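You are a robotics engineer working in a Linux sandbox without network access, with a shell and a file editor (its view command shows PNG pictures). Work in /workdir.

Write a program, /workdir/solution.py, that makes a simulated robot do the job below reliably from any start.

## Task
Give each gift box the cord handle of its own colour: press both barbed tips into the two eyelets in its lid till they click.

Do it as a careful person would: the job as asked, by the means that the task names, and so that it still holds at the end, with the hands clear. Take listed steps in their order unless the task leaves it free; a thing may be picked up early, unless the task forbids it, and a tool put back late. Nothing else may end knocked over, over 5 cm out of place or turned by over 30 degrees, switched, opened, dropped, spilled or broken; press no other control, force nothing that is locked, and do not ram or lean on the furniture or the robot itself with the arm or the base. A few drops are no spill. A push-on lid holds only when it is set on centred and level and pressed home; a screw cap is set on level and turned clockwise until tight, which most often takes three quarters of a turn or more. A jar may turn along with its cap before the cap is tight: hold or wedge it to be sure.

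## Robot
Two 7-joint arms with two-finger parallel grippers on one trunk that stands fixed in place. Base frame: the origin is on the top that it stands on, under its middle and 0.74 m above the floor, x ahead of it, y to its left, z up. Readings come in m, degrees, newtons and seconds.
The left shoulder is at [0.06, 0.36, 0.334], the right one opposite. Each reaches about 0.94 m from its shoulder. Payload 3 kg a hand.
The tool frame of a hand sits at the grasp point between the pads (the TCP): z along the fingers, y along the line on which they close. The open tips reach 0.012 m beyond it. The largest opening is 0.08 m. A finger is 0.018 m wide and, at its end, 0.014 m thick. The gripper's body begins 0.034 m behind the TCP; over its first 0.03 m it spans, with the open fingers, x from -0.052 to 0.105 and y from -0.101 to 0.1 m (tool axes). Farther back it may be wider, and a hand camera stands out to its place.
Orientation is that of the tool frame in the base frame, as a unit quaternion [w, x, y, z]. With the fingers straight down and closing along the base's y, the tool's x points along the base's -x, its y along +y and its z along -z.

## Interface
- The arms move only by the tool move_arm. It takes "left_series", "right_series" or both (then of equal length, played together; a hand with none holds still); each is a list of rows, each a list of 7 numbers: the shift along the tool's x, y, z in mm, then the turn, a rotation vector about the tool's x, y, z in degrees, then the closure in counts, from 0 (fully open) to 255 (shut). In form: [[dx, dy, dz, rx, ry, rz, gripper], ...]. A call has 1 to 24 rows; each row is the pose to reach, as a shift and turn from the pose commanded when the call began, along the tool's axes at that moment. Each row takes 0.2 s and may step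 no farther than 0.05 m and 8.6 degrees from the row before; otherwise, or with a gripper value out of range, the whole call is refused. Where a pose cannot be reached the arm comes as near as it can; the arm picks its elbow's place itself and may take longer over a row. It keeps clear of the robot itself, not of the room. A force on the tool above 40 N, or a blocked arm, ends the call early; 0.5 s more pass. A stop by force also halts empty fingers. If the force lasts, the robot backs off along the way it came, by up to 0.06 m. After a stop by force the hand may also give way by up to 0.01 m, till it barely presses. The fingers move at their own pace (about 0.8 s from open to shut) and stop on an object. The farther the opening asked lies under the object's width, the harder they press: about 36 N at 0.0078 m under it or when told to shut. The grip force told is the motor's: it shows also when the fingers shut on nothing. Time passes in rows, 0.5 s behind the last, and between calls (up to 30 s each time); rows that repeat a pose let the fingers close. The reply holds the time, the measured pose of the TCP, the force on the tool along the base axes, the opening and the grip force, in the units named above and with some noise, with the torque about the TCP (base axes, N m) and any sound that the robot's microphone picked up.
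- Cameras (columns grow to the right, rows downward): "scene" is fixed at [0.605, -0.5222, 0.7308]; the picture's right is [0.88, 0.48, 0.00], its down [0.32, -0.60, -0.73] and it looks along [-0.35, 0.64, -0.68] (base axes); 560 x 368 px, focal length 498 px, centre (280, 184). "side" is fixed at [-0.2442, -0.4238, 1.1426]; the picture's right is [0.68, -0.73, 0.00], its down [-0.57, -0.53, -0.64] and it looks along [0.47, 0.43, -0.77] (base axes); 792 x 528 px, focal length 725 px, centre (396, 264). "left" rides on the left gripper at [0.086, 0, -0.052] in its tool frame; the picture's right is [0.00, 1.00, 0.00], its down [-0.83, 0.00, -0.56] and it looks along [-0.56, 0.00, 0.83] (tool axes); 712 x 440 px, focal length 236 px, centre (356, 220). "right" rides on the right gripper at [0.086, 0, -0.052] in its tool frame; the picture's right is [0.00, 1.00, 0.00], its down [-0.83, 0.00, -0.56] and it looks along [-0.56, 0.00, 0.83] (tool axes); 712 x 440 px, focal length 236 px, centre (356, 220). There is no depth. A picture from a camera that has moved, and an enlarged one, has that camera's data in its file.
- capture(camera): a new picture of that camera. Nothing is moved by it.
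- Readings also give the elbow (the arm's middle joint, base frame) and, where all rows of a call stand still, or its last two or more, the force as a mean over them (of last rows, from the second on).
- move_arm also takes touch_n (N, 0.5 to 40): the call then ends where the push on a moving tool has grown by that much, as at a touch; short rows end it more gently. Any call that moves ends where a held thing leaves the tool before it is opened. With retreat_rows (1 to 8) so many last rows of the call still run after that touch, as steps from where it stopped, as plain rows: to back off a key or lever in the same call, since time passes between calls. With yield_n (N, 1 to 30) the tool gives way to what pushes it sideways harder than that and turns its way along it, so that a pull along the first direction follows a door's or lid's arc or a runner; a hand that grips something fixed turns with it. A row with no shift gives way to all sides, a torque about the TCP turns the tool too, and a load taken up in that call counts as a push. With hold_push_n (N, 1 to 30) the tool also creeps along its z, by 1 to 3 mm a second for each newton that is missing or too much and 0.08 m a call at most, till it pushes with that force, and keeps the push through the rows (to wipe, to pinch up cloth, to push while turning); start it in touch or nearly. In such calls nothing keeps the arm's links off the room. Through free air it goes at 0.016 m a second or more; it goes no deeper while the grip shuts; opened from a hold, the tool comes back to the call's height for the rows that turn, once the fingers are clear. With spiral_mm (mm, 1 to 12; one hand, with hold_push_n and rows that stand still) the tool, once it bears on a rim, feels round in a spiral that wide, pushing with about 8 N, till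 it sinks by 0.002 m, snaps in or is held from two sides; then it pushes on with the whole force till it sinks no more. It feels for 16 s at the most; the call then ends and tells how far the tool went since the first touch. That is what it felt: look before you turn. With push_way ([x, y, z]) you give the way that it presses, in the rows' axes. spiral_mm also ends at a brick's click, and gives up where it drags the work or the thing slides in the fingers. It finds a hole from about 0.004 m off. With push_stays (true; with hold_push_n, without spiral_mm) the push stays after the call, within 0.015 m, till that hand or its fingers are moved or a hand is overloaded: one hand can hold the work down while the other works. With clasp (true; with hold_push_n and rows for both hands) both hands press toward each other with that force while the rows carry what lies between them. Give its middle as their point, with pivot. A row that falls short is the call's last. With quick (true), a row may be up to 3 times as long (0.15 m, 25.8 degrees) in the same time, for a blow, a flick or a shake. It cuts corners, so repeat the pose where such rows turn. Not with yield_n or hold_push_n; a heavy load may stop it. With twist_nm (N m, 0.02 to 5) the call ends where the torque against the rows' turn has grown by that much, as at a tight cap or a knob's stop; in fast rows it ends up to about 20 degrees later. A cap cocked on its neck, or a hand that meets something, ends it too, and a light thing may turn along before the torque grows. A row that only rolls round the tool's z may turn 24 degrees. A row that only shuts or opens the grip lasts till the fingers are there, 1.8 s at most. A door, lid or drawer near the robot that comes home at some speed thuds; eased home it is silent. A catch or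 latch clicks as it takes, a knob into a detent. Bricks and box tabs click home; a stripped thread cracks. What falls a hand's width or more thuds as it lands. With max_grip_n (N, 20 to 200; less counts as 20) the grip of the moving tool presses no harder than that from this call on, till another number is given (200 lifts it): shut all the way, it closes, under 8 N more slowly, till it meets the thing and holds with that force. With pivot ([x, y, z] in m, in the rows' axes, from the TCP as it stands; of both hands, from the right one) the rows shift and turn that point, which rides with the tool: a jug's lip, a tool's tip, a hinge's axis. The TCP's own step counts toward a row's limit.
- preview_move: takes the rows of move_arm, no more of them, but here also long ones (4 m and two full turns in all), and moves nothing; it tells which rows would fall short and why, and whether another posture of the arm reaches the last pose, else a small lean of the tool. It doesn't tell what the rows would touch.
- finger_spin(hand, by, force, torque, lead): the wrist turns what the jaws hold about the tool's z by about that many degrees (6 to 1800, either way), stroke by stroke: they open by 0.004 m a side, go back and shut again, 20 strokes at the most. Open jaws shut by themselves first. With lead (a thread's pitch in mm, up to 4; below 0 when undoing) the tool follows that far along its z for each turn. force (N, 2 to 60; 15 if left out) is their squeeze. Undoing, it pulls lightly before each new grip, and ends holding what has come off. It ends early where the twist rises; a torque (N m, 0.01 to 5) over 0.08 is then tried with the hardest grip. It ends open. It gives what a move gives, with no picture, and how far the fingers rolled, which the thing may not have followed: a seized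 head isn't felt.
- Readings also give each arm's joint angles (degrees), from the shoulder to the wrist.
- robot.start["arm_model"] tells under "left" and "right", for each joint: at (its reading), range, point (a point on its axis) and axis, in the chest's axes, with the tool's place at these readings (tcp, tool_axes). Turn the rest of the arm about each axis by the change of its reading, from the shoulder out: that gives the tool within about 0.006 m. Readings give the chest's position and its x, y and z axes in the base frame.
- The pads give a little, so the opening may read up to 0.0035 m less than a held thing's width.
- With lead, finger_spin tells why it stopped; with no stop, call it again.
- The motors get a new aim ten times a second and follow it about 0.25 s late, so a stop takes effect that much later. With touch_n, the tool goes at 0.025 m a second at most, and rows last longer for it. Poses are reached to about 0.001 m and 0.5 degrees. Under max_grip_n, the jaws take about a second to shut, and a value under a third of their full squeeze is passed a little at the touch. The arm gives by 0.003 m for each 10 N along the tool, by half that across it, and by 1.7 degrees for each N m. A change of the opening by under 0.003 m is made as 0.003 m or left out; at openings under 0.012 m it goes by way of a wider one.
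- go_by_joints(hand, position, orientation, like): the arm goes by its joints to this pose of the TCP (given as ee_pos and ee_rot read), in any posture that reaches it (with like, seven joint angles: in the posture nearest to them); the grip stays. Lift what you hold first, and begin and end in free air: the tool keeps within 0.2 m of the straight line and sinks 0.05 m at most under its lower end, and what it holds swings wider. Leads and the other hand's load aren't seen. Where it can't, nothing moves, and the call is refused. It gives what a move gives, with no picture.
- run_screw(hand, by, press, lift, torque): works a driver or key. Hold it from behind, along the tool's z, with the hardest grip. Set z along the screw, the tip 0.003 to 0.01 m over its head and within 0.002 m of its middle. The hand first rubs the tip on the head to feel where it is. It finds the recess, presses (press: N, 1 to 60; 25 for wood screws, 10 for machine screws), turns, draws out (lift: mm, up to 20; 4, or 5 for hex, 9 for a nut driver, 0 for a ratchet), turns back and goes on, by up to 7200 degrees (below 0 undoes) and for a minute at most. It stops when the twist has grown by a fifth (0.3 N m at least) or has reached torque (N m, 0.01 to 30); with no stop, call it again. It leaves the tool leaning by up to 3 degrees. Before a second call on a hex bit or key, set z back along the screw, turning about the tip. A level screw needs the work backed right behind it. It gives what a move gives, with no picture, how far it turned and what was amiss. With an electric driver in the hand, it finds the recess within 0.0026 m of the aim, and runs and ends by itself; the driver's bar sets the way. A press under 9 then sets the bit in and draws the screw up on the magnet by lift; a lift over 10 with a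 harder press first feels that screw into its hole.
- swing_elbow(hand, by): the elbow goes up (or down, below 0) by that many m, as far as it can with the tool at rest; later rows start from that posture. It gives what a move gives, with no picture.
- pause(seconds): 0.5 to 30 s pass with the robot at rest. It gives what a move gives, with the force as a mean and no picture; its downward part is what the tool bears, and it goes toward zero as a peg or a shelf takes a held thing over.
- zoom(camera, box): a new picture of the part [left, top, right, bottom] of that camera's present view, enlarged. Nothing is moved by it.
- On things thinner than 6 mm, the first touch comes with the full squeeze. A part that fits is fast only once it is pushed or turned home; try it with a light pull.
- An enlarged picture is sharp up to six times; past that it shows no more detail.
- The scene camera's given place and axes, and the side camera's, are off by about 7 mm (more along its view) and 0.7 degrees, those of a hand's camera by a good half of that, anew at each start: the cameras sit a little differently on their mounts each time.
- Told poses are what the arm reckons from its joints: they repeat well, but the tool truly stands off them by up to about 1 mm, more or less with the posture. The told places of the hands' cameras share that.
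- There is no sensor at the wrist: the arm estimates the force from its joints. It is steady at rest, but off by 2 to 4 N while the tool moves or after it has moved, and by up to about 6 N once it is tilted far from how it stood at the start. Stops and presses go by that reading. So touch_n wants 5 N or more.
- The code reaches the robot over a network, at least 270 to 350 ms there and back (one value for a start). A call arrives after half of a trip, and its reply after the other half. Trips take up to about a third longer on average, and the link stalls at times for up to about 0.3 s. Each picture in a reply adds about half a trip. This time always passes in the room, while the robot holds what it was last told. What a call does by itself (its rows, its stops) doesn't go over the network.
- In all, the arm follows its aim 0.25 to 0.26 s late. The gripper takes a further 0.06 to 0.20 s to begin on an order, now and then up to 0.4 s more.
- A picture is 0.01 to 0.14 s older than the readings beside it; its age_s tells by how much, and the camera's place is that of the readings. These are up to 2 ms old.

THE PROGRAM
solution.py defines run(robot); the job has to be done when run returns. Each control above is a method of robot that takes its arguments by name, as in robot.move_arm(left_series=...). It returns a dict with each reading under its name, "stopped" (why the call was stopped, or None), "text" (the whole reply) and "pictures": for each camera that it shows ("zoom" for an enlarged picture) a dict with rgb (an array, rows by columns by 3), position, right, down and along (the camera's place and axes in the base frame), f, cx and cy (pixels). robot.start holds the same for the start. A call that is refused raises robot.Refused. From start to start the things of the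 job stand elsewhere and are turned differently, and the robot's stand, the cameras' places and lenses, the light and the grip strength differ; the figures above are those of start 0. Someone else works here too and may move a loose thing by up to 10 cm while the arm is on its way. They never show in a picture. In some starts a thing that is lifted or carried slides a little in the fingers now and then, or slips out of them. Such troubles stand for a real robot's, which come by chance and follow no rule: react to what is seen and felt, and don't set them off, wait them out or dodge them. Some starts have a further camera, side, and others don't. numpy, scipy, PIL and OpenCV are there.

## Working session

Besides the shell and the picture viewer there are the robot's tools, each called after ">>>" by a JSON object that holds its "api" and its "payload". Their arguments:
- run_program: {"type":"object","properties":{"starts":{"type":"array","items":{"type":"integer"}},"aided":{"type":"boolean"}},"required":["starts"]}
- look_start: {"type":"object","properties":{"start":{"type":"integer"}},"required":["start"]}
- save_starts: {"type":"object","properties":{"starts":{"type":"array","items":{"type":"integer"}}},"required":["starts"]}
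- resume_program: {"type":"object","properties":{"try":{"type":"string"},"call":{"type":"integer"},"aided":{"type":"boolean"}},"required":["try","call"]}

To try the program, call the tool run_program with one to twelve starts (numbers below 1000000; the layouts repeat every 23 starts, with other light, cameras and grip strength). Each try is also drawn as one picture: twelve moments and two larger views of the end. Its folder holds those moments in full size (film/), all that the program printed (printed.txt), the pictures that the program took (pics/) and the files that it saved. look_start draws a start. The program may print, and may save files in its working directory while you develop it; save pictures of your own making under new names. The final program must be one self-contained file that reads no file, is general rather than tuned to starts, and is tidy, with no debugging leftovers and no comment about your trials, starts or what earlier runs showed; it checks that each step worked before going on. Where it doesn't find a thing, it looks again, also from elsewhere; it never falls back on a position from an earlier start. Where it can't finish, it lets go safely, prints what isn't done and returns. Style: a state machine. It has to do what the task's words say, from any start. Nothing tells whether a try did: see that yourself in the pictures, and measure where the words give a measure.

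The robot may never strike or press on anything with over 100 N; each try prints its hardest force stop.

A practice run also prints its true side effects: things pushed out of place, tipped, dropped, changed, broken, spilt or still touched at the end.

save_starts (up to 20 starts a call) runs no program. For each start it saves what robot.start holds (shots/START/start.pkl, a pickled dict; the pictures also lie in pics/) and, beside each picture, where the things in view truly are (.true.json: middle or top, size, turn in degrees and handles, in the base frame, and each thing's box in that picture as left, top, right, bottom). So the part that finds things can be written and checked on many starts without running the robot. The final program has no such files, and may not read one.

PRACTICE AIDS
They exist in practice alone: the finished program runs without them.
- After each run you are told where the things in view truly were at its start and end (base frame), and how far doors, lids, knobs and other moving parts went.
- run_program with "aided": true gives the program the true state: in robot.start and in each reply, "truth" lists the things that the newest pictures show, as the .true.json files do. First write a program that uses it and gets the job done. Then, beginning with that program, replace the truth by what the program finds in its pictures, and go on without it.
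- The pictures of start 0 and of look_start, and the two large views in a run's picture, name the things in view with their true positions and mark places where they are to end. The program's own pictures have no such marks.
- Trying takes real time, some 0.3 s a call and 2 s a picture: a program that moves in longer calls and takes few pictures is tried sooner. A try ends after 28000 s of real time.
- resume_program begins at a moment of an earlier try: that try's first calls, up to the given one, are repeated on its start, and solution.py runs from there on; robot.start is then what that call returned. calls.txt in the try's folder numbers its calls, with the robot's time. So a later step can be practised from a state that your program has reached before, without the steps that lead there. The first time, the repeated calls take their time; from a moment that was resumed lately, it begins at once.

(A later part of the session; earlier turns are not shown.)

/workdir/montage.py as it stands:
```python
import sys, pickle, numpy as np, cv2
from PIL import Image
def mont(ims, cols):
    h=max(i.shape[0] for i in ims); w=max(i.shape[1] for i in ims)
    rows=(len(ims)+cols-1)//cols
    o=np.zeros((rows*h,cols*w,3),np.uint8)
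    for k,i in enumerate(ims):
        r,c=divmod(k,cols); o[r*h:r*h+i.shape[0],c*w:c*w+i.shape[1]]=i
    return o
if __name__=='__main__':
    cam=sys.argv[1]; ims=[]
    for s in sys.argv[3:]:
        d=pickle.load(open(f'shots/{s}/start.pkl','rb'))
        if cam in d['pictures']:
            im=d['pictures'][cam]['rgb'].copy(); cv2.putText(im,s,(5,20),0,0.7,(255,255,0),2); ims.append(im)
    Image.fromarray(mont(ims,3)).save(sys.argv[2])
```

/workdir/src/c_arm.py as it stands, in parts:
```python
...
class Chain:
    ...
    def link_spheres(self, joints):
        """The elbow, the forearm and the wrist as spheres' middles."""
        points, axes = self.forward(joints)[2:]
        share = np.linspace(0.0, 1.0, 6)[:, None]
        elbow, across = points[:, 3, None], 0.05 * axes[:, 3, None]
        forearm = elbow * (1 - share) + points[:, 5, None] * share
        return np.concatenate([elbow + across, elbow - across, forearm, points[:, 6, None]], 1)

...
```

```bash
cd /workdir && cat src/e_job.py; cat dev/dbg.py
```

```text
# ---------------------------------------------------------------- the job

class Job:
    """The state machine: each state is a method that returns the next one, or None at the end."""

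    def __init__(self, robot):
        self.arms = [Arm(robot, side) for side in ("right", "left")]
        self.world = World()
        self.plan = None
        self.tip = None
        self.hold = None
        self.tried = []
        self.refused = []

    @property
    def box(self):
        return self.tip.box

    @property
    def open_boxes(self):
        return [box for box in self.world.boxes if box.empty and box.mishaps < PATIENCE]

    # Moves and looks that several states use.

    def rise(self, z):
        if self.arm.place[2] < z - 0.005:
            self.arm.follow([at_height(self.arm.pose, z)])

    def travel(self, joints, anchor=None):
        """Bring the working arm to a posture; tell whether it got there."""
        self.arm.parked = False
        for attempt in range(4):
            ways = routes(self.world, self.arm, self.arm.joints, joints, anchor)
            if not ways and anchor is None:
                self.rise(min(self.arm.place[2] + 0.1, 0.45))
            elif ways and all(self.arm.swing_to(stop) for stop in ways[attempt % len(ways)][1]):
                return True
            elif self.arm.reply.get("stopped"):
                break
        return False

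    def park(self):
        if not self.arm.parked:
            self.rise(0.2)
            self.arm.parked = self.travel(PARK_JOINTS)

    def work_with(self, arm):
        if arm is not self.arm:
            self.park()
            self.arm = arm

    def go_to_any(self, poses):
        """Bring the empty hand to the easiest of these poses; the earlier ones are preferred."""
        plans = rate(self.world, self.arm, [([pose], 0.3 * k, None) for k, pose in enumerate(poses)])
        plans = easiest(replace(plan, cost=plan.cost + effort(self.arm.joints, plan.joints[0])) for plan in plans)
        return any(self.travel(plan.joints[0]) for plan in plans[:2])

    def overview(self, x, y, z):
        """A view of the table from a camera place high over it, or None."""
        if self.go_to_any([pose_with(CAMERA_AT, np.array([x, y, z]), angle, -20.0) for angle in (0.0, 15.0, -15.0)]):
            return self.arm.look(np.array([x - 0.02, y, 0.0]), 0.61 * z)
        return None

    def boxes_moved(self, view):
        """Put each box where the view shows it; tell whether one was far from where it was thought to be."""
        moved = False
        for box in self.world.boxes:
            seen = find_box(view, box.hue, self.world.chart_foot + 0.02)
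            if seen is None:
                continue
            turn = wrap(2 * (seen.angle - box.angle)) / 2
            if np.linalg.norm(seen.middle - box.middle) > 0.014 or abs(turn) > 10.0:
                box.middle, box.angle, moved = seen.middle, box.angle + turn, True
                settle_on_eyelets(view, box, 0.014)
        return moved

    def find_tip_again(self, radius):
        """Look closely where the chosen tip was; tell whether it is still about there."""
        view = self.arm.look(self.tip.middle, radius)
        tips, self.world.cords[self.box] = find_tips(view, self.box, self.world.boxes, self.tip.middle, radius,
                                                     radius / 110)
        tips = [tip for tip in tips if not tip.is_apart_from(self.tip) and abs(wrap(tip.angle - self.tip.angle)) < 20]
        if tips:
            self.tip = tips[0]
        return bool(tips)

    def still_held(self):
        """Check the tip in the fingers and note how it sits there now."""
        if self.arm.read("gripper_width") < 0.008:
            return False
        middle = self.hold.nose - 0.016 * self.hold.axis
        view = self.arm.look(self.arm.place + self.arm.turn @ middle, 0.028)
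        self.hold = fit_hold(view, self.arm.place, self.arm.turn, self.hold) or self.hold
        return True

    def mishap(self, state):
        self.box.mishaps += 1
        return state

    # The states.

    def start(self):
        """Take both hands up and out of the way."""
        for arm in self.arms:
            arm.set_opening(OPENING)
            arm.follow([at_height(arm.pose, 0.45) - [0.06, 0, 0, 0, 0]])
        for self.arm in self.arms[::-1]:
            self.park()
        return self.find_boxes

    def find_boxes(self):
        """Find the boxes by their colours and their eyelets."""
        world = self.world
        for place in VIEWPOINTS:
            view = self.overview(*place)
            for hue in [] if view is None else vivid_hues(view):
                box = find_box(view, hue, 1.0) if all(abs(wrap(hue - box.hue)) > 25 for box in world.boxes) else None
                if box and settle_on_eyelets(view, box, 0.016):
                    world.boxes.append(box)
            if len(world.boxes) >= USUAL_BOXES:
                break
        if not world.boxes:
            return self.finish
        world.chart_foot = max(box.corners()[:, 0].max() for box in world.boxes)
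        return self.calibrate

    def calibrate(self):
        """Find how each hand's camera sits on its mount, from views of the eyelets."""
        for arm in self.arms:
            self.work_with(arm)
            for _ in range(3):
                view = self.overview(*VIEWPOINTS[0])
                if view is None:
                    continue
                self.boxes_moved(view)
                views, middle = [view], np.mean([box.middle for box in self.world.boxes], 0)
                for far, angle, tilt in CALIBRATION_VIEWS:
                    if self.go_to_any([looking_at(middle, far + more, angle + turn, tilt)
                                       for more, turn in product((0.0, 0.04), (0.0, 10.0, -10.0))]):
                        views.append(arm.look())
                mount = fit_mount(views, np.array([box.eyelet(which) for box in self.world.boxes for which in (0, 1)]))
                if mount is not None:
                    arm.mount = mount
                    break
        return self.survey

    def survey(self):
        """See where the boxes stand and the loose tips lie now."""
        world = self.world
        if not self.open_boxes:
            return self.finish
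        world.tips = []
        for place in VIEWPOINTS:
            view = self.overview(*place)
            if view is None:
                continue
            self.boxes_moved(view)
            for box in world.boxes:
                settle_on_eyelets(view, box, 0.012)
                tips, cord = find_tips(view, box, world.boxes, np.array([0.17, 0.0, 0.0]), 0.48, 0.0015)
                known = [tip for tip in world.tips if tip.box is box]
                tips = [tip for tip in tips if tip.front[0] < world.chart_foot + 0.02
                        and all(tip.is_apart_from(other) for other in known)]
                world.tips += tips[:len(box.empty) - len(known)]
                if not known:
                    world.cords[box] = cord
            if all(any(tip.box is box for tip in world.tips) for box in self.open_boxes):
                break
        return self.choose

    def choose(self):
        """Pick a tip, a hand and a way to take it; a handle that is half in comes first."""
        world = self.world
        for begun in (True, False):
            plans = []
            for box in (box for box in self.open_boxes if any(box.seated) == begun):
                tips = [tip for tip in world.tips if tip.box is box]
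                plans += plan_handle(world, self.arms, box, tips) if tips else []
                plans += [replace(plan, cost=plan.cost + DETOUR_COST)
                          for tip, arm in product(tips, self.arms) for plan in plan_any_take(world, arm, tip)]
            for plan in plans:
                tip = plan.about
                plan.cost += 4.0 * blocked_fingers(world, tip) + 4.0 * tip.covered + 0.2 * (plan.arm is not self.arm)
                plan.cost += sum(0.5 + 3.0 * plan.is_like(old) for old in self.tried if not tip.is_apart_from(old.about))
            if plans:
                self.plan = easiest(plans)[0]
                self.tip = self.plan.about
                return self.approach
        for box in self.open_boxes:
            box.mishaps += PATIENCE // 2
        self.work_with(self.arms[self.arm is self.arms[0]])
        return self.survey

    def approach(self):
        """Come down over the tip, checking on the way that it and the boxes are where they were."""
        plan, arm, first = self.plan, self.plan.arm, self.tip
        self.work_with(arm)
        self.tried.append(plan)
        if not (self.travel(plan.joints[0]) and arm.reaches(plan.poses[1:]) and arm.follow(plan.poses[1:2])):
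            return self.mishap(self.choose)
        if self.boxes_moved(arm.look()) or not self.find_tip_again(0.09):
            return self.mishap(self.survey)

        def grasp():
            return grasp_pose(self.tip, plan.poses[3, 3] + wrap(self.tip.angle - first.angle), plan.poses[3, 4])

        if not (np.isfinite(self.world.hand_cost(arm, *frames([grasp()]))[0]) and arm.follow([raised(grasp(), 0.035)])
                and self.find_tip_again(0.05)):
            return self.mishap(self.let_go)
        arm.follow([raised(grasp(), 0.02), grasp()], touch_n=12.0)
        return self.grasp if np.linalg.norm(arm.place - grasp()[:3]) < 0.005 else self.mishap(self.let_go)

    def grasp(self):
        """Shut the fingers on the sleeve and lift it."""
        arm = self.arm
        arm.grip(0.0)
        if not 0.009 < arm.read("gripper_width") < 0.014:
            return self.mishap(self.let_go)
        self.hold = Hold.of(self.tip, arm.place, arm.turn)
        self.rise(0.05)
        if not self.still_held():
            return self.mishap(self.let_go)
        self.tried.pop()
        self.refused = []
        return self.carry

    def carry(self):
        """Take the tip toward an eyelet, if it sits well in the fingers and there is a way."""
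        world, arm, box = self.world, self.arm, self.box
        self.rise(0.13 if any(box.seated) else CARRY_Z)
        if not self.still_held():
            return self.mishap(self.let_go)
        if not self.hold.is_fit_to_press:
            return self.lay_down
        if any(box.seated):
            plans = plan_last_eyelet(world, arm, self.hold, box)
        else:
            plans = plan_first_eyelet(world, arm, self.hold, box, lay_outs(world, self.arms, box))
        plans = reached_from(world, arm.joints, self.untried(plans), box.anchor, 10)
        if not plans or len(self.refused) > 3:
            return self.lay_down
        self.plan = plans[0]
        if not (self.travel(self.plan.joints[0], box.anchor) and arm.reaches(self.plan.poses[1:])):
            self.refused.append(self.plan)
            return self.carry
        return self.locate_eyelet

    def untried(self, plans):
        return [plan for plan in plans if not any(plan.is_like(old) for old in self.refused)]

    def locate_eyelet(self):
        """Measure the eyelet with this hand's own camera, and bring the barb over it."""
        arm, box, plan = self.arm, self.box, self.plan
        if not self.still_held():
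            return self.mishap(self.let_go)
        if self.boxes_moved(arm.look()):
            return self.mishap(self.carry) if box.mishaps < PATIENCE else self.lay_down
        view = arm.look(box.middle, 0.06)
        settle_on_eyelets(view, box, 0.012)
        eyelet = find_eyelet(view, box.eyelet(plan.about), 0.006)
        if eyelet is None:
            self.refused.append(plan)
            return self.carry
        box.middle = box.middle + eyelet - box.eyelet(plan.about)
        if not arm.follow([*plan.poses[1:-3], self.over_eyelet(HOVER)], stride=0.025):
            self.refused.append(plan)
            return self.carry
        return self.aim

    def over_eyelet(self, height, off=(0.0, 0.0)):
        """The pose that has the nose so high over the eyelet, and off it by so much ahead and to the left."""
        angle = self.plan.poses[-3, 3]
        shift = off[0] * heading(angle) + off[1] * heading(angle + 90.0) + height * UP
        return self.hold.upright(self.box.eyelet(self.plan.about) + shift, angle)

    def aim(self):
        """With the barb just over the eyelet, check both once more."""
        arm, box, which = self.arm, self.box, self.plan.about
        if not self.still_held():
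            return self.mishap(self.let_go)
        if not self.hold.is_fit_to_press:
            return self.lay_down
        eyelet = find_eyelet(arm.look(box.eyelet(which), 0.02), box.eyelet(which), 0.008)
        if eyelet is not None:
            side = arm.turn[:, 1]
            box.middle = box.middle + side * LEVEL * (side @ (eyelet - box.eyelet(which)))
        elif self.boxes_moved(arm.look()):
            return self.mishap(self.carry)
        return self.press

    def press(self):
        """Feel for the eyelet, and push the barb in till it clicks."""
        arm = self.arm
        for off in SEARCH:
            if not arm.follow([self.over_eyelet(0.004, off)], stride=0.012):
                break
            if self.push_home():
                self.box.seated[self.plan.about] = True
                return self.let_go
            if arm.read("gripper_width") < 0.008:
                return self.mishap(self.let_go)
        arm.follow([self.over_eyelet(HOVER)])
        self.refused.append(self.plan)
        return self.mishap(self.lay_down)

    def push_home(self):
        """Push down in short steps for as long as the barb goes in; without a click, come back up."""
        arm = self.arm
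        top, asked = arm.place[2], 0.0
        nose = top + (arm.turn @ self.hold.nose)[2]
        for step in (0.007, *[0.003] * 8):
            free = arm.nudge(-step * UP)
            asked += step
            gone = top - arm.place[2]
            depth, spring = LID_Z - (nose - gone), asked - gone
            if "snap" in arm.reply["text"] and depth > BARB_LENGTH / 2:
                arm.nudge(max(spring - 0.001, 0.0) * UP)
                return True
            if not free or spring > (0.015 if depth > 0.0025 else 0.005):
                break
        arm.nudge(asked * UP)
        return False

    def lay_down(self):
        """Lay the tip flat where it can be taken better."""
        world, arm, box = self.world, self.arm, self.box
        self.rise(0.13 if any(box.seated) else CARRY_Z)
        self.refused = []
        plans = plan_lay_down(world, self.arms, arm, self.hold, box)
        for _ in range(4):
            for plan in reached_from(world, arm.joints, self.untried(plans), box.anchor, 12)[:1]:
                if self.travel(plan.joints[0], box.anchor) and arm.reaches(plan.poses[1:]):
                    arm.follow(plan.poses[1:-1], stride=0.025)
                    arm.follow(plan.poses[-1:], touch_n=10.0)
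                    return self.mishap(self.let_go)
                self.refused.append(plan)
        return self.mishap(self.let_go)

    def let_go(self):
        """Open the fingers and draw the hand back along them, then up."""
        arm = self.arm
        arm.grip(OPENING)
        pose = arm.pose
        if pose[4] > 25.0:
            arm.follow([backed_off(pose)], stride=0.015)
        self.rise(0.2)
        return self.survey

    def finish(self):
        """Take the hands out of the way and tell what isn't done."""
        for self.arm in (self.arm, *self.arms):
            self.park()
        if not self.world.boxes:
            print("Not done: no gift box was found.")
        for box in self.world.boxes:
            if box.empty:
                print(f"Not done: {len(box.empty)} of 2 tips aren't in the box at {box.middle[:2].round(2)}.")
        return None


def run(robot):
    state = Job(robot).start
    while state:
        state = state()


# ---- development wrapper
import pickle, time, traceback
np.set_printoptions(precision=4, suppress=True, linewidth=220)
class Spy:
    def __init__(s, robot, log):
        s.r, s.log, s.start, s.Refused, s.n, s.t, s.truth = robot, log, robot.start, robot.Refused, 0, 0.0, robot.start.get('truth')
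        s.known = {}
    def __getattr__(s, name):
        def call(**k):
            s.n += 1
            try: r = getattr(s.r, name)(**k)
            except s.Refused as e:
                s.log(f'    #{s.n} {name} REFUSED {str(e)[:200]}'); raise
            s.t = r.get('time_s', s.t); s.truth = r.get('truth', s.truth)
            side = k.get('hand') or k.get('camera') or ('left' if 'left_series' in k else 'right')
            o = f'    #{s.n} {s.t:.1f} {name} {side[0]}'
            if name == 'preview_move': o += ' ' + r['text'][:200].replace('\n', ' ')
            elif name in ('move_arm', 'go_by_joints'):
                if name == 'move_arm': o += ' n%d %s' % (len(k[side + '_series']), np.round(k[side + '_series'][-1], 1))
                else: o += ' like %s' % np.round(k['like'])
                o += ' -> %s F %s w %.4f q %s' % (np.array(r[side + '_ee_pos']), np.array(r[side + '_wrist_force']), r[side + '_gripper_width'], np.round(r[side + '_joint angles']))
                if r['stopped']: o += ' STOPPED ' + str(r['stopped'])
            o += ''.join(' <' + l + '>' for l in r.get('text', '').split('\n') if 'heard' in l)
            s.log(o)
            for t in r.get('truth') or []:
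                if 'gift' in t['name']:
                    c = np.r_[t['centre'], t['yaw'] / 1000]; old = s.known.get(t['name'])
                    if old is not None and np.abs(c - old).max() > 0.0025: s.log(f'    TRUTH moved {t["name"]} {old} -> {c}')
                    if old is None or np.abs(c - old).max() > 0.0025: s.known[t['name']] = c
            return r
        return call
def run(robot):
    f = open('log.txt', 'w')
    def log(x): f.write(x + '\n'); f.flush()
    spy = Spy(robot, log); job = Job(spy); state = job.start; seq = []; shots = []
    look = Arm.look
    def spy_look(arm, *a):
        v = look(arm, *a); p = dict(v.picture); p['rgb'] = cv2.imencode('.png', p['rgb'])[1]
        shots.append(dict(n=spy.n, state=state.__name__, side=arm.side, pic=p, mount=arm.mount, place=arm.place, turn=arm.turn, args=a, truth=spy.truth,
                          hold=job.hold and (job.hold.nose, job.hold.slant), hue=job.tip and job.box.hue, width=float(arm.read('gripper_width')),
                          boxes=[(b.hue, b.middle, b.angle, list(b.seated)) for b in job.world.boxes], foot=job.world.chart_foot))
        return v
    Arm.look = spy_look
    fh = fit_hold
    def spy_fit(view, place, turn, hold, *a):
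        h = fh(view, place, turn, hold, *a); log('    hold %s %.1f -> %s' % (hold.nose * 1000, hold.slant, h and '%s %.1f' % (h.nose * 1000, h.slant))); return h
    globals()['fit_hold'] = spy_fit
    try:
        while state:
            name = state.__name__; t0 = time.process_time(); log(f'{name} @{spy.t:.1f} #{spy.n}'); seq.append(name)
            nxt = state(); W = job.world
            if name in ('survey', 'find_boxes', 'locate_eyelet', 'aim'): log('  boxes ' + '; '.join('%d %s %.1f %s m%d' % (b.hue, b.middle[:2], b.angle, np.array(b.seated, int), b.mishaps) for b in W.boxes))
            if name == 'survey': log('  tips ' + '; '.join('%d %s %.0f s%.2f c%d' % (t.box.hue, t.front[:2].round(3), t.angle, t.score, t.covered) for t in W.tips))
            if name == 'calibrate': log('  mounts ' + ' '.join(str(a.mount * 1000) for a in job.arms))
            if name in ('choose', 'carry') and job.plan: log('  plan %s hue %d cost %.1f first %s last %s about %s' % (job.plan.arm.side, job.box.hue, job.plan.cost, job.plan.poses[0].round(3), job.plan.poses[-1].round(3), job.plan.about if isinstance(job.plan.about, int) else ''))
            log('  cpu %.1f' % (time.process_time() - t0)); state = nxt
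            if spy.t > 1500: log('TIME OUT'); break
    except Exception:
        log(traceback.format_exc()); print(traceback.format_exc()[-600:])
    pickle.dump(shots, open('shots.pkl', 'wb'))
    short = dict(survey='S', choose='c', approach='a', grasp='g', carry='C', locate_eyelet='l', aim='m', press='P', lay_down='L', let_go='o ', finish='F')
    print('%.0f s' % spy.t, ''.join(short.get(x, '' if x in ('start', 'find_boxes', 'calibrate') else '[' + x + ']') for x in seq), [sum(b.seated) for b in job.world.boxes])
```

```bash
cd /workdir && cat dev/t3.py dev/sh.py dev/data.py lg.sh; ls runs | tail -20
```

```text
import sys,time; sys.path.insert(0,'/workdir/dev')
from data import *
for f in('a_head','b_view','c_arm','d_world'): exec(open(f'/workdir/src/{f}.py').read())
np.set_printoptions(precision=2,suppress=True,linewidth=200)
M=pickle.load(open('/workdir/dev/mounts.pkl','rb'))
def world(s):
    L=load(s); vs=[View(l[2],M[s,'right']) for l in L[:5]]
    W=World(); W.boxes=[b for b in [find_box(vs[3],h,1.0) or find_box(vs[1],h,1.0) or find_box(vs[2],h,1.0) for h in vivid_hues(vs[0])] if b]
    for b in W.boxes:
        for v in vs[1:]: settle_on_eyelets(v,b,0.015)
    W.chart_foot=max(b.corners()[:,0].max() for b in W.boxes)
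    for b in W.boxes:
        t,c=find_tips(vs[0],b,W.boxes,np.array([0.15,0,0]),0.4,0.0015); W.tips+=[x for x in t if x.front[0]<W.chart_foot]; W.cords[b]=c
    class R: start=pickle.load(open(f'/workdir/shots/{s}/start.pkl','rb'))
    return W,[Arm(R,x) for x in('right','left')]
if __name__=='__main__':
  for s in map(int,sys.argv[1:]):
    W,arms=world(s)
    for b in W.boxes:
        t0=time.time(); lo=lay_outs(W,arms,b); t1=time.time()
        tips=[t for t in W.tips if t.box is b]; pl=plan_handle(W,arms,b,tips)
        print(s,'box',b.hue,b.middle[:2],round(b.angle),[(w,a,round(float(c),1)) for w,a,c in lo[:4]],round(t1-t0,1),round(time.time()-t1,1))
        for t in tips:
            o=''
            for a in arms:
              for p in [p for p in pl if p.about is t and p.arm is a][:1]:
                q=plan_first_eyelet(W,p.arm,Hold.of(t,*frames(p.poses[3])),b,lo)[0]
                o+=' | %s th%.0f c%.1f beta %.0f out %.0f c%.1f'%(p.arm.side[0],-p.poses[3,4],p.cost,q.poses[5,3],bearing(q.poses[0,:2]-q.poses[4,:2])%360,q.cost)
            if not o: o='ANY '+str([(p.arm.side[0],p.poses[3,3:].round(),round(float(p.cost),1)) for a in arms for p in plan_any_take(W,a,t)[:1]])
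            print('     tip',t.front[:2],round(t.angle),'cov',int(t.covered),'bl %.1f'%blocked_fingers(W,t),o)
import sys,pickle,cv2,numpy as np,glob
sys.path.insert(0,'/workdir/dev')
from data import show
def shots(run):
    S=pickle.load(open(glob.glob(f'/workdir/runs/{run}')[0]+'/shots.pkl','rb'))
    for s in S: s['pic']['rgb']=cv2.imdecode(s['pic']['rgb'],-1)
    return S
if __name__=='__main__':
    # sh.py run cols scale filter(expr on s)
    S=[s for s in shots(sys.argv[1]) if eval(sys.argv[4],dict(s,np=np,r=s['args'][1] if s['args'] else 0))]
    show([s['pic']['rgb'] for s in S],int(sys.argv[2]),float(sys.argv[3]),['%d %s'%(s['n'],s['state']) for s in S]); print(len(S))
import pickle,cv2,glob,numpy as np
from PIL import Image
import sys; sys.path.insert(0,'/workdir')
from montage import mont
np.set_printoptions(precision=4,suppress=True,linewidth=200)
def load(s):
    f=glob.glob(f'/workdir/runs/01[01]_start{s}/log.pkl')[0]; L=pickle.load(open(f,'rb'))
    for l in L: l[2]['rgb']=cv2.imdecode(l[2]['rgb'],-1)
    return L
def show(ims,cols,scale=1.0,labels=None):
    ims=[cv2.resize(i,None,fx=scale,fy=scale,interpolation=cv2.INTER_AREA if scale<1 else cv2.INTER_LINEAR) for i in ims]
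    if labels:
        for i,l in zip(ims,labels): cv2.putText(i,str(l),(4,14),0,0.5,(255,255,0),1)
    Image.fromarray(mont(ims,cols)).save('/tmp/m.png')
#!/bin/bash
# lg.sh run from to : condensed log between call numbers
awk -v a=${2:-0} -v b=${3:-99999} '{ if (match($0,/#[0-9]+/)) n=substr($0,RSTART+1,RLENGTH-1)+0; if (n>=a && n<=b) print }' /workdir/runs/$1/log.txt | grep -vE "zoom|capture|cpu|is in reach" | sed 's/ n[0-9]* \[[^]]*\]//; s/like \[[^]]*\]//; s/  */ /g' | cut -c1-${4:-170}
011_start1
011_start10
011_start11
011_start2
011_start3
011_start4
011_start6
011_start7
011_start8
011_start9
012_start0
012_start4
013_start0
013_start1
013_start2
013_start3
013_start5
013_start6
013_start7
013_start8
```

```bash
cd /workdir && python dev/t3.py 0 2>&1 | cut -c1-200; sed -i 's/, forearm, points\[:, 6, None\]\], 1)/, forearm], 1)/' src/c_arm.py && grep -n "elbow + across" src/c_arm.py && python dev/t3.py 0 2 5 2>&1 | cut -c1-200
```

```text
0 box -81.5 [0.45 0.24] 101 [(0, 90, 4.8), (0, 105, 4.8), (0, 120, 4.8), (0, 180, 4.8)] 0.2 1.8
     tip [0.3  0.05] 8 cov 0 bl 0.0  | r th42 c5.7 beta 40 out 180 c5.2 | l th42 c6.8 beta -40 out 90 c6.3
     tip [ 0.31 -0.01] 8 cov 0 bl 0.0  | r th42 c5.7 beta 40 out 180 c5.2 | l th42 c6.8 beta -40 out 90 c6.3
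0 box -23.5 [0.44 0.04] 96 [(0, 120, 4.8), (0, 135, 4.8), (0, 210, 4.8), (0, 225, 4.8)] 0.2 1.3
     tip [ 0.32 -0.13] 14 cov 0 bl 0.0  | l th42 c5.5 beta -60 out 240 c5.0
     tip [ 0.3  -0.07] 14 cov 0 bl 0.0  | l th42 c5.5 beta -60 out 240 c5.0
0 box 132.5 [ 0.45 -0.13] 63 [(0, 195, 4.8), (0, 210, 4.8), (0, 225, 4.8), (0, 240, 4.8)] 0.2 0.3
     tip [0.32 0.3 ] -29 cov 0 bl 0.0 ANY [('r', array([-29., -14.]), 0.5), ('l', array([-29., -28.]), 2.0)]
     tip [0.29 0.25] -28 cov 0 bl 0.0 ANY [('r', array([152.,  14.]), 0.1), ('l', array([-28., -28.]), 0.7)]
73:        return np.concatenate([elbow + across, elbow - across, forearm], 1)
0 box -81.5 [0.45 0.24] 101 [(1, 120, 1.2), (1, 135, 1.3), (1, 105, 2.1), (1, 180, 2.9)] 0.3 2.2
     tip [0.3  0.05] 8 cov 0 bl 0.0  | r th35 c1.7 beta 50 out 120 c1.5 | l th42 c3.1 beta -80 out 135 c2.7
     tip [ 0.31 -0.01] 8 cov 0 bl 0.0  | r th35 c1.8 beta 50 out 120 c1.5 | l th42 c2.9 beta -80 out 135 c2.7
0 box -23.5 [0.44 0.04] 96 [(1, 165, 2.2), (1, 180, 3.0), (0, 180, 3.5), (0, 195, 3.5)] 0.3 1.3
     tip [ 0.32 -0.13] 14 cov 0 bl 0.0  | l th42 c4.4 beta -60 out 195 c4.2
     tip [ 0.3  -0.07] 14 cov 0 bl 0.0  | l th42 c4.4 beta -60 out 195 c4.2
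0 box 132.5 [ 0.45 -0.13] 63 [(0, 225, 1.5), (0, 240, 1.5), (0, 210, 1.7), (0, 195, 1.9)] 0.3 0.3
     tip [0.32 0.3 ] -29 cov 0 bl 0.0 ANY [('r', array([-29., -14.]), 0.3), ('l', array([-29., -28.]), 1.2)]
     tip [0.29 0.25] -28 cov 0 bl 0.0 ANY [('r', array([152.,  14.]), 0.1), ('l', array([-28., -28.]), 0.7)]
2 box -82.5 [0.47 0.21] 85 [(1, 165, 1.4), (1, 150, 1.5), (1, 135, 1.5), (1, 180, 2.1)] 0.3 2.2
     tip [0.29 0.01] 14 cov 0 bl 0.0  | r th42 c2.4 beta 30 out 150 c2.0 | l th42 c3.0 beta -60 out 120 c2.8
     tip [ 0.31 -0.05] 16 cov 0 bl 0.0  | l th42 c3.0 beta -60 out 120 c2.8
2 box -25.5 [0.43 0.05] 72 [(0, 165, 1.6), (0, 180, 2.9), (0, 150, 3.5), (0, 195, 3.7)] 0.3 2.5
     tip [ 0.34 -0.16] -6 cov 0 bl 0.0  | l th35 c2.8 beta 70 out 165 c2.5
     tip [ 0.34 -0.1 ] -7 cov 0 bl 0.0  | r th42 c3.5 beta 70 out 165 c2.2 | l th35 c2.8 beta 70 out 165 c2.5
2 box 134.5 [ 0.44 -0.13] 74 [(0, 240, 1.2), (0, 225, 1.4), (0, 210, 1.7), (0, 255, 1.9)] 0.3 1.8
     tip [0.29 0.13] 5 cov 0 bl 0.0  | r th42 c2.2 beta 100 out 240 c2.0
     tip [0.29 0.19] 6 cov 0 bl 0.0  | r th35 c2.9 beta 100 out 240 c2.0
5 box -82.5 [0.32 0.12] 93 [(1, 120, 1.6), (1, 135, 1.9), (1, 150, 1.9), (1, 105, 2.2)] 0.3 0.7
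     tip [ 0.24 -0.05] 27 cov 0 bl 0.0 ANY [('r', array([ 27., -14.]), 0.9), ('l', array([207., -28.]), 0.3)]
     tip [0.22 0.  ] 27 cov 0 bl 0.0 ANY [('r', array([ 27., -14.]), 0.1), ('l', array([207., -14.]), 0.1)]
5 box -24.5 [ 0.35 -0.05] 74 [(0, 165, 3.7), (0, 180, 3.8), (0, 195, 4.4), (0, 210, 4.8)] 0.2 0.3
     tip [ 0.11 -0.17] 0 cov 0 bl 0.0 ANY []
     tip [ 0.11 -0.11] 0 cov 0 bl 0.0 ANY [('r', array([  0., -42.]), 2.2), ('l', array([  0., -42.]), 1.5)]
5 box 133.5 [ 0.34 -0.21] 96 [(0, 225, 2.2), (1, 180, 2.5), (0, 180, 2.6), (0, 240, 2.6)] 0.3 0.6
     tip [0.17 0.19] 39 cov 0 bl 0.0 ANY []
     tip [0.21 0.14] 41 cov 0 bl 0.0 ANY [('r', array([221., -28.]), 0.2)]
```

```bash
cd /workdir && ls runs/013_start2 | head; ls runs/013_start2/film; ./lg.sh 013_start2 150 360 200 | grep -v "^ *#" | head -80
```

```text
calls.txt
film
film.png
log.txt
pics
printed.txt
shots.pkl
solution.py
00_0s.png
01_36s.png
02_78s.png
03_129s.png
04_187s.png
05_263s.png
06_329s.png
07_454s.png
08_622s.png
09_772s.png
10_904s.png
11_1004s.png
let_go @258.6 #156
survey @264.2 #159
 boxes -82 [0.4672 0.2059] 84.6 [0 0] m4; -25 [0.4291 0.0481] 72.2 [0 0] m0; 133 [ 0.4375 -0.1298] 73.6 [1 0] m0
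 tips -82 [ 0.384 -0.321] -66 s1.23 c0; -82 [ 0.295 -0.3 ] -178 s1.11 c0; -25 [ 0.337 -0.163] -5 s1.07 c0; -25 [ 0.341 -0.107] -5 s1.05 c0; 133 [ 0.424 -0.294] -135 s1.13 c0
choose @270.1 #161
 plan left hue 133 cost 5.8 first [ 0.437 -0.281 0.14 -135.12 -14. ] last [ 0.437 -0.281 0.015 -135.12 -14. ] about 
approach @270.1 #161
grasp @285.9 #170
 hold [-32.1985 0. 0.6238] -166.0 -> None
carry @289.0 #173
 hold [-32.1985 0. 0.6238] -166.0 -> None
 plan left hue 133 cost 5.8 first [ 0.437 -0.281 0.14 -135.12 -14. ] last [ 0.437 -0.281 0.015 -135.12 -14. ] about 
lay_down @290.9 #175
let_go @298.5 #179
survey @302.4 #181
 boxes -82 [0.467 0.2064] 84.8 [0 0] m4; -25 [0.4295 0.0483] 72.4 [0 0] m0; 133 [ 0.4386 -0.1296] 73.6 [1 0] m1
 tips -82 [ 0.387 -0.322] -63 s1.17 c0; -82 [ 0.29 -0.306] -178 s1.05 c0; -25 [ 0.338 -0.163] -3 s1.11 c0; -25 [ 0.343 -0.108] -3 s1.10 c0; 133 [ 0.314 -0.286] 166 s1.06 c0
choose @307.1 #183
 plan right hue 133 cost 9.1 first [ 0.333 -0.291 0.14 346.064 -47. ] last [ 0.333 -0.291 0.016 346.064 -47. ] about 
approach @307.1 #183
grasp @321.1 #192
 hold [13.3472 0. 28.9886] 47.0 -> None
carry @324.0 #195
 hold [13.3472 0. 28.9886] 47.0 -> None
 plan right hue 133 cost 2.4 first [ 0.439 -0.095 0.171 0. 42.983] last [ 0.398 -0.095 0.148 0. 42.983] about 1
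locate_eyelet @332.2 #200
 hold [13.3472 0. 28.9886] 47.0 -> None
 boxes -82 [0.467 0.2064] 84.8 [0 0] m4; -25 [0.4295 0.0483] 72.4 [0 0] m0; 133 [ 0.4379 -0.1293] 73.6 [1 0] m1
aim @335.6 #204
 hold [13.3472 0. 28.9886] 47.0 -> None
 boxes -82 [0.467 0.2064] 84.8 [0 0] m4; -25 [0.4295 0.0483] 72.4 [0 0] m0; 133 [ 0.4379 -0.1293] 73.6 [1 0] m1
press @335.6 #207
lay_down @404.1 #262
let_go @415.2 #268
survey @418.9 #270
 boxes -82 [0.4675 0.2061] 84.5 [0 0] m4; -25 [0.4293 0.0483] 72.1 [0 0] m0; 133 [ 0.4349 -0.1308] 73.6 [1 0] m3
 tips -82 [ 0.399 -0.219] -144 s1.04 c0; -25 [ 0.337 -0.163] -4 s1.07 c0; -25 [ 0.341 -0.107] -5 s1.05 c0; 133 [ 0.429 -0.277] 23 s1.07 c0
choose @422.1 #272
 plan left hue 133 cost 5.3 first [ 0.412 -0.285 0.14 202.667 -42. ] last [ 0.412 -0.285 0.016 202.667 -42. ] about 
approach @422.1 #272
grasp @437.2 #281
 hold [16.2974 0. 27.6624] 42.3 -> None
carry @440.2 #284
 hold [16.2974 0. 27.6624] 42.3 -> None
 plan left hue 133 cost 2.1 first [ 0.438 -0.09 0.171 -40. 47.714] last [ 0.404 -0.062 0.145 -40. 47.714] about 1
locate_eyelet @448.6 #289
 hold [16.2974 0. 27.6624] 42.3 -> None
 boxes -82 [0.4675 0.2061] 84.5 [0 0] m4; -25 [0.4293 0.0483] 72.1 [0 0] m0; 133 [ 0.4366 -0.1286] 73.6 [1 0] m3
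aim @451.9 #293
 hold [16.2974 0. 27.6624] 42.3 -> None
 boxes -82 [0.4675 0.2061] 84.5 [0 0] m4; -25 [0.4293 0.0483] 72.1 [0 0] m0; 133 [ 0.4365 -0.1287] 73.6 [1 0] m3
press @451.9 #295
lay_down @521.2 #351
let_go @533.3 #358
survey @538.1 #360
```

View /workdir/start0/pics/000_scene.png

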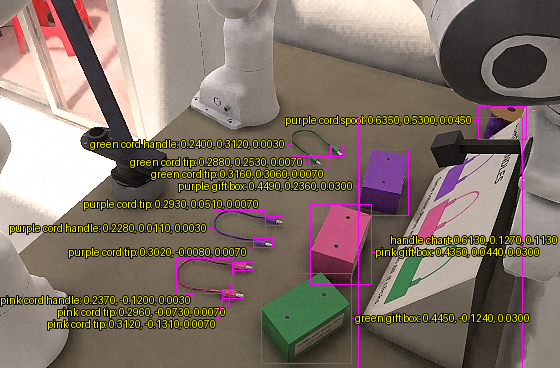

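```bash
cd /workdir && python dev/sh.py 013_start2 4 0.55 "180<=n<=210 or 269<=n<=296"
```

```text
23
```

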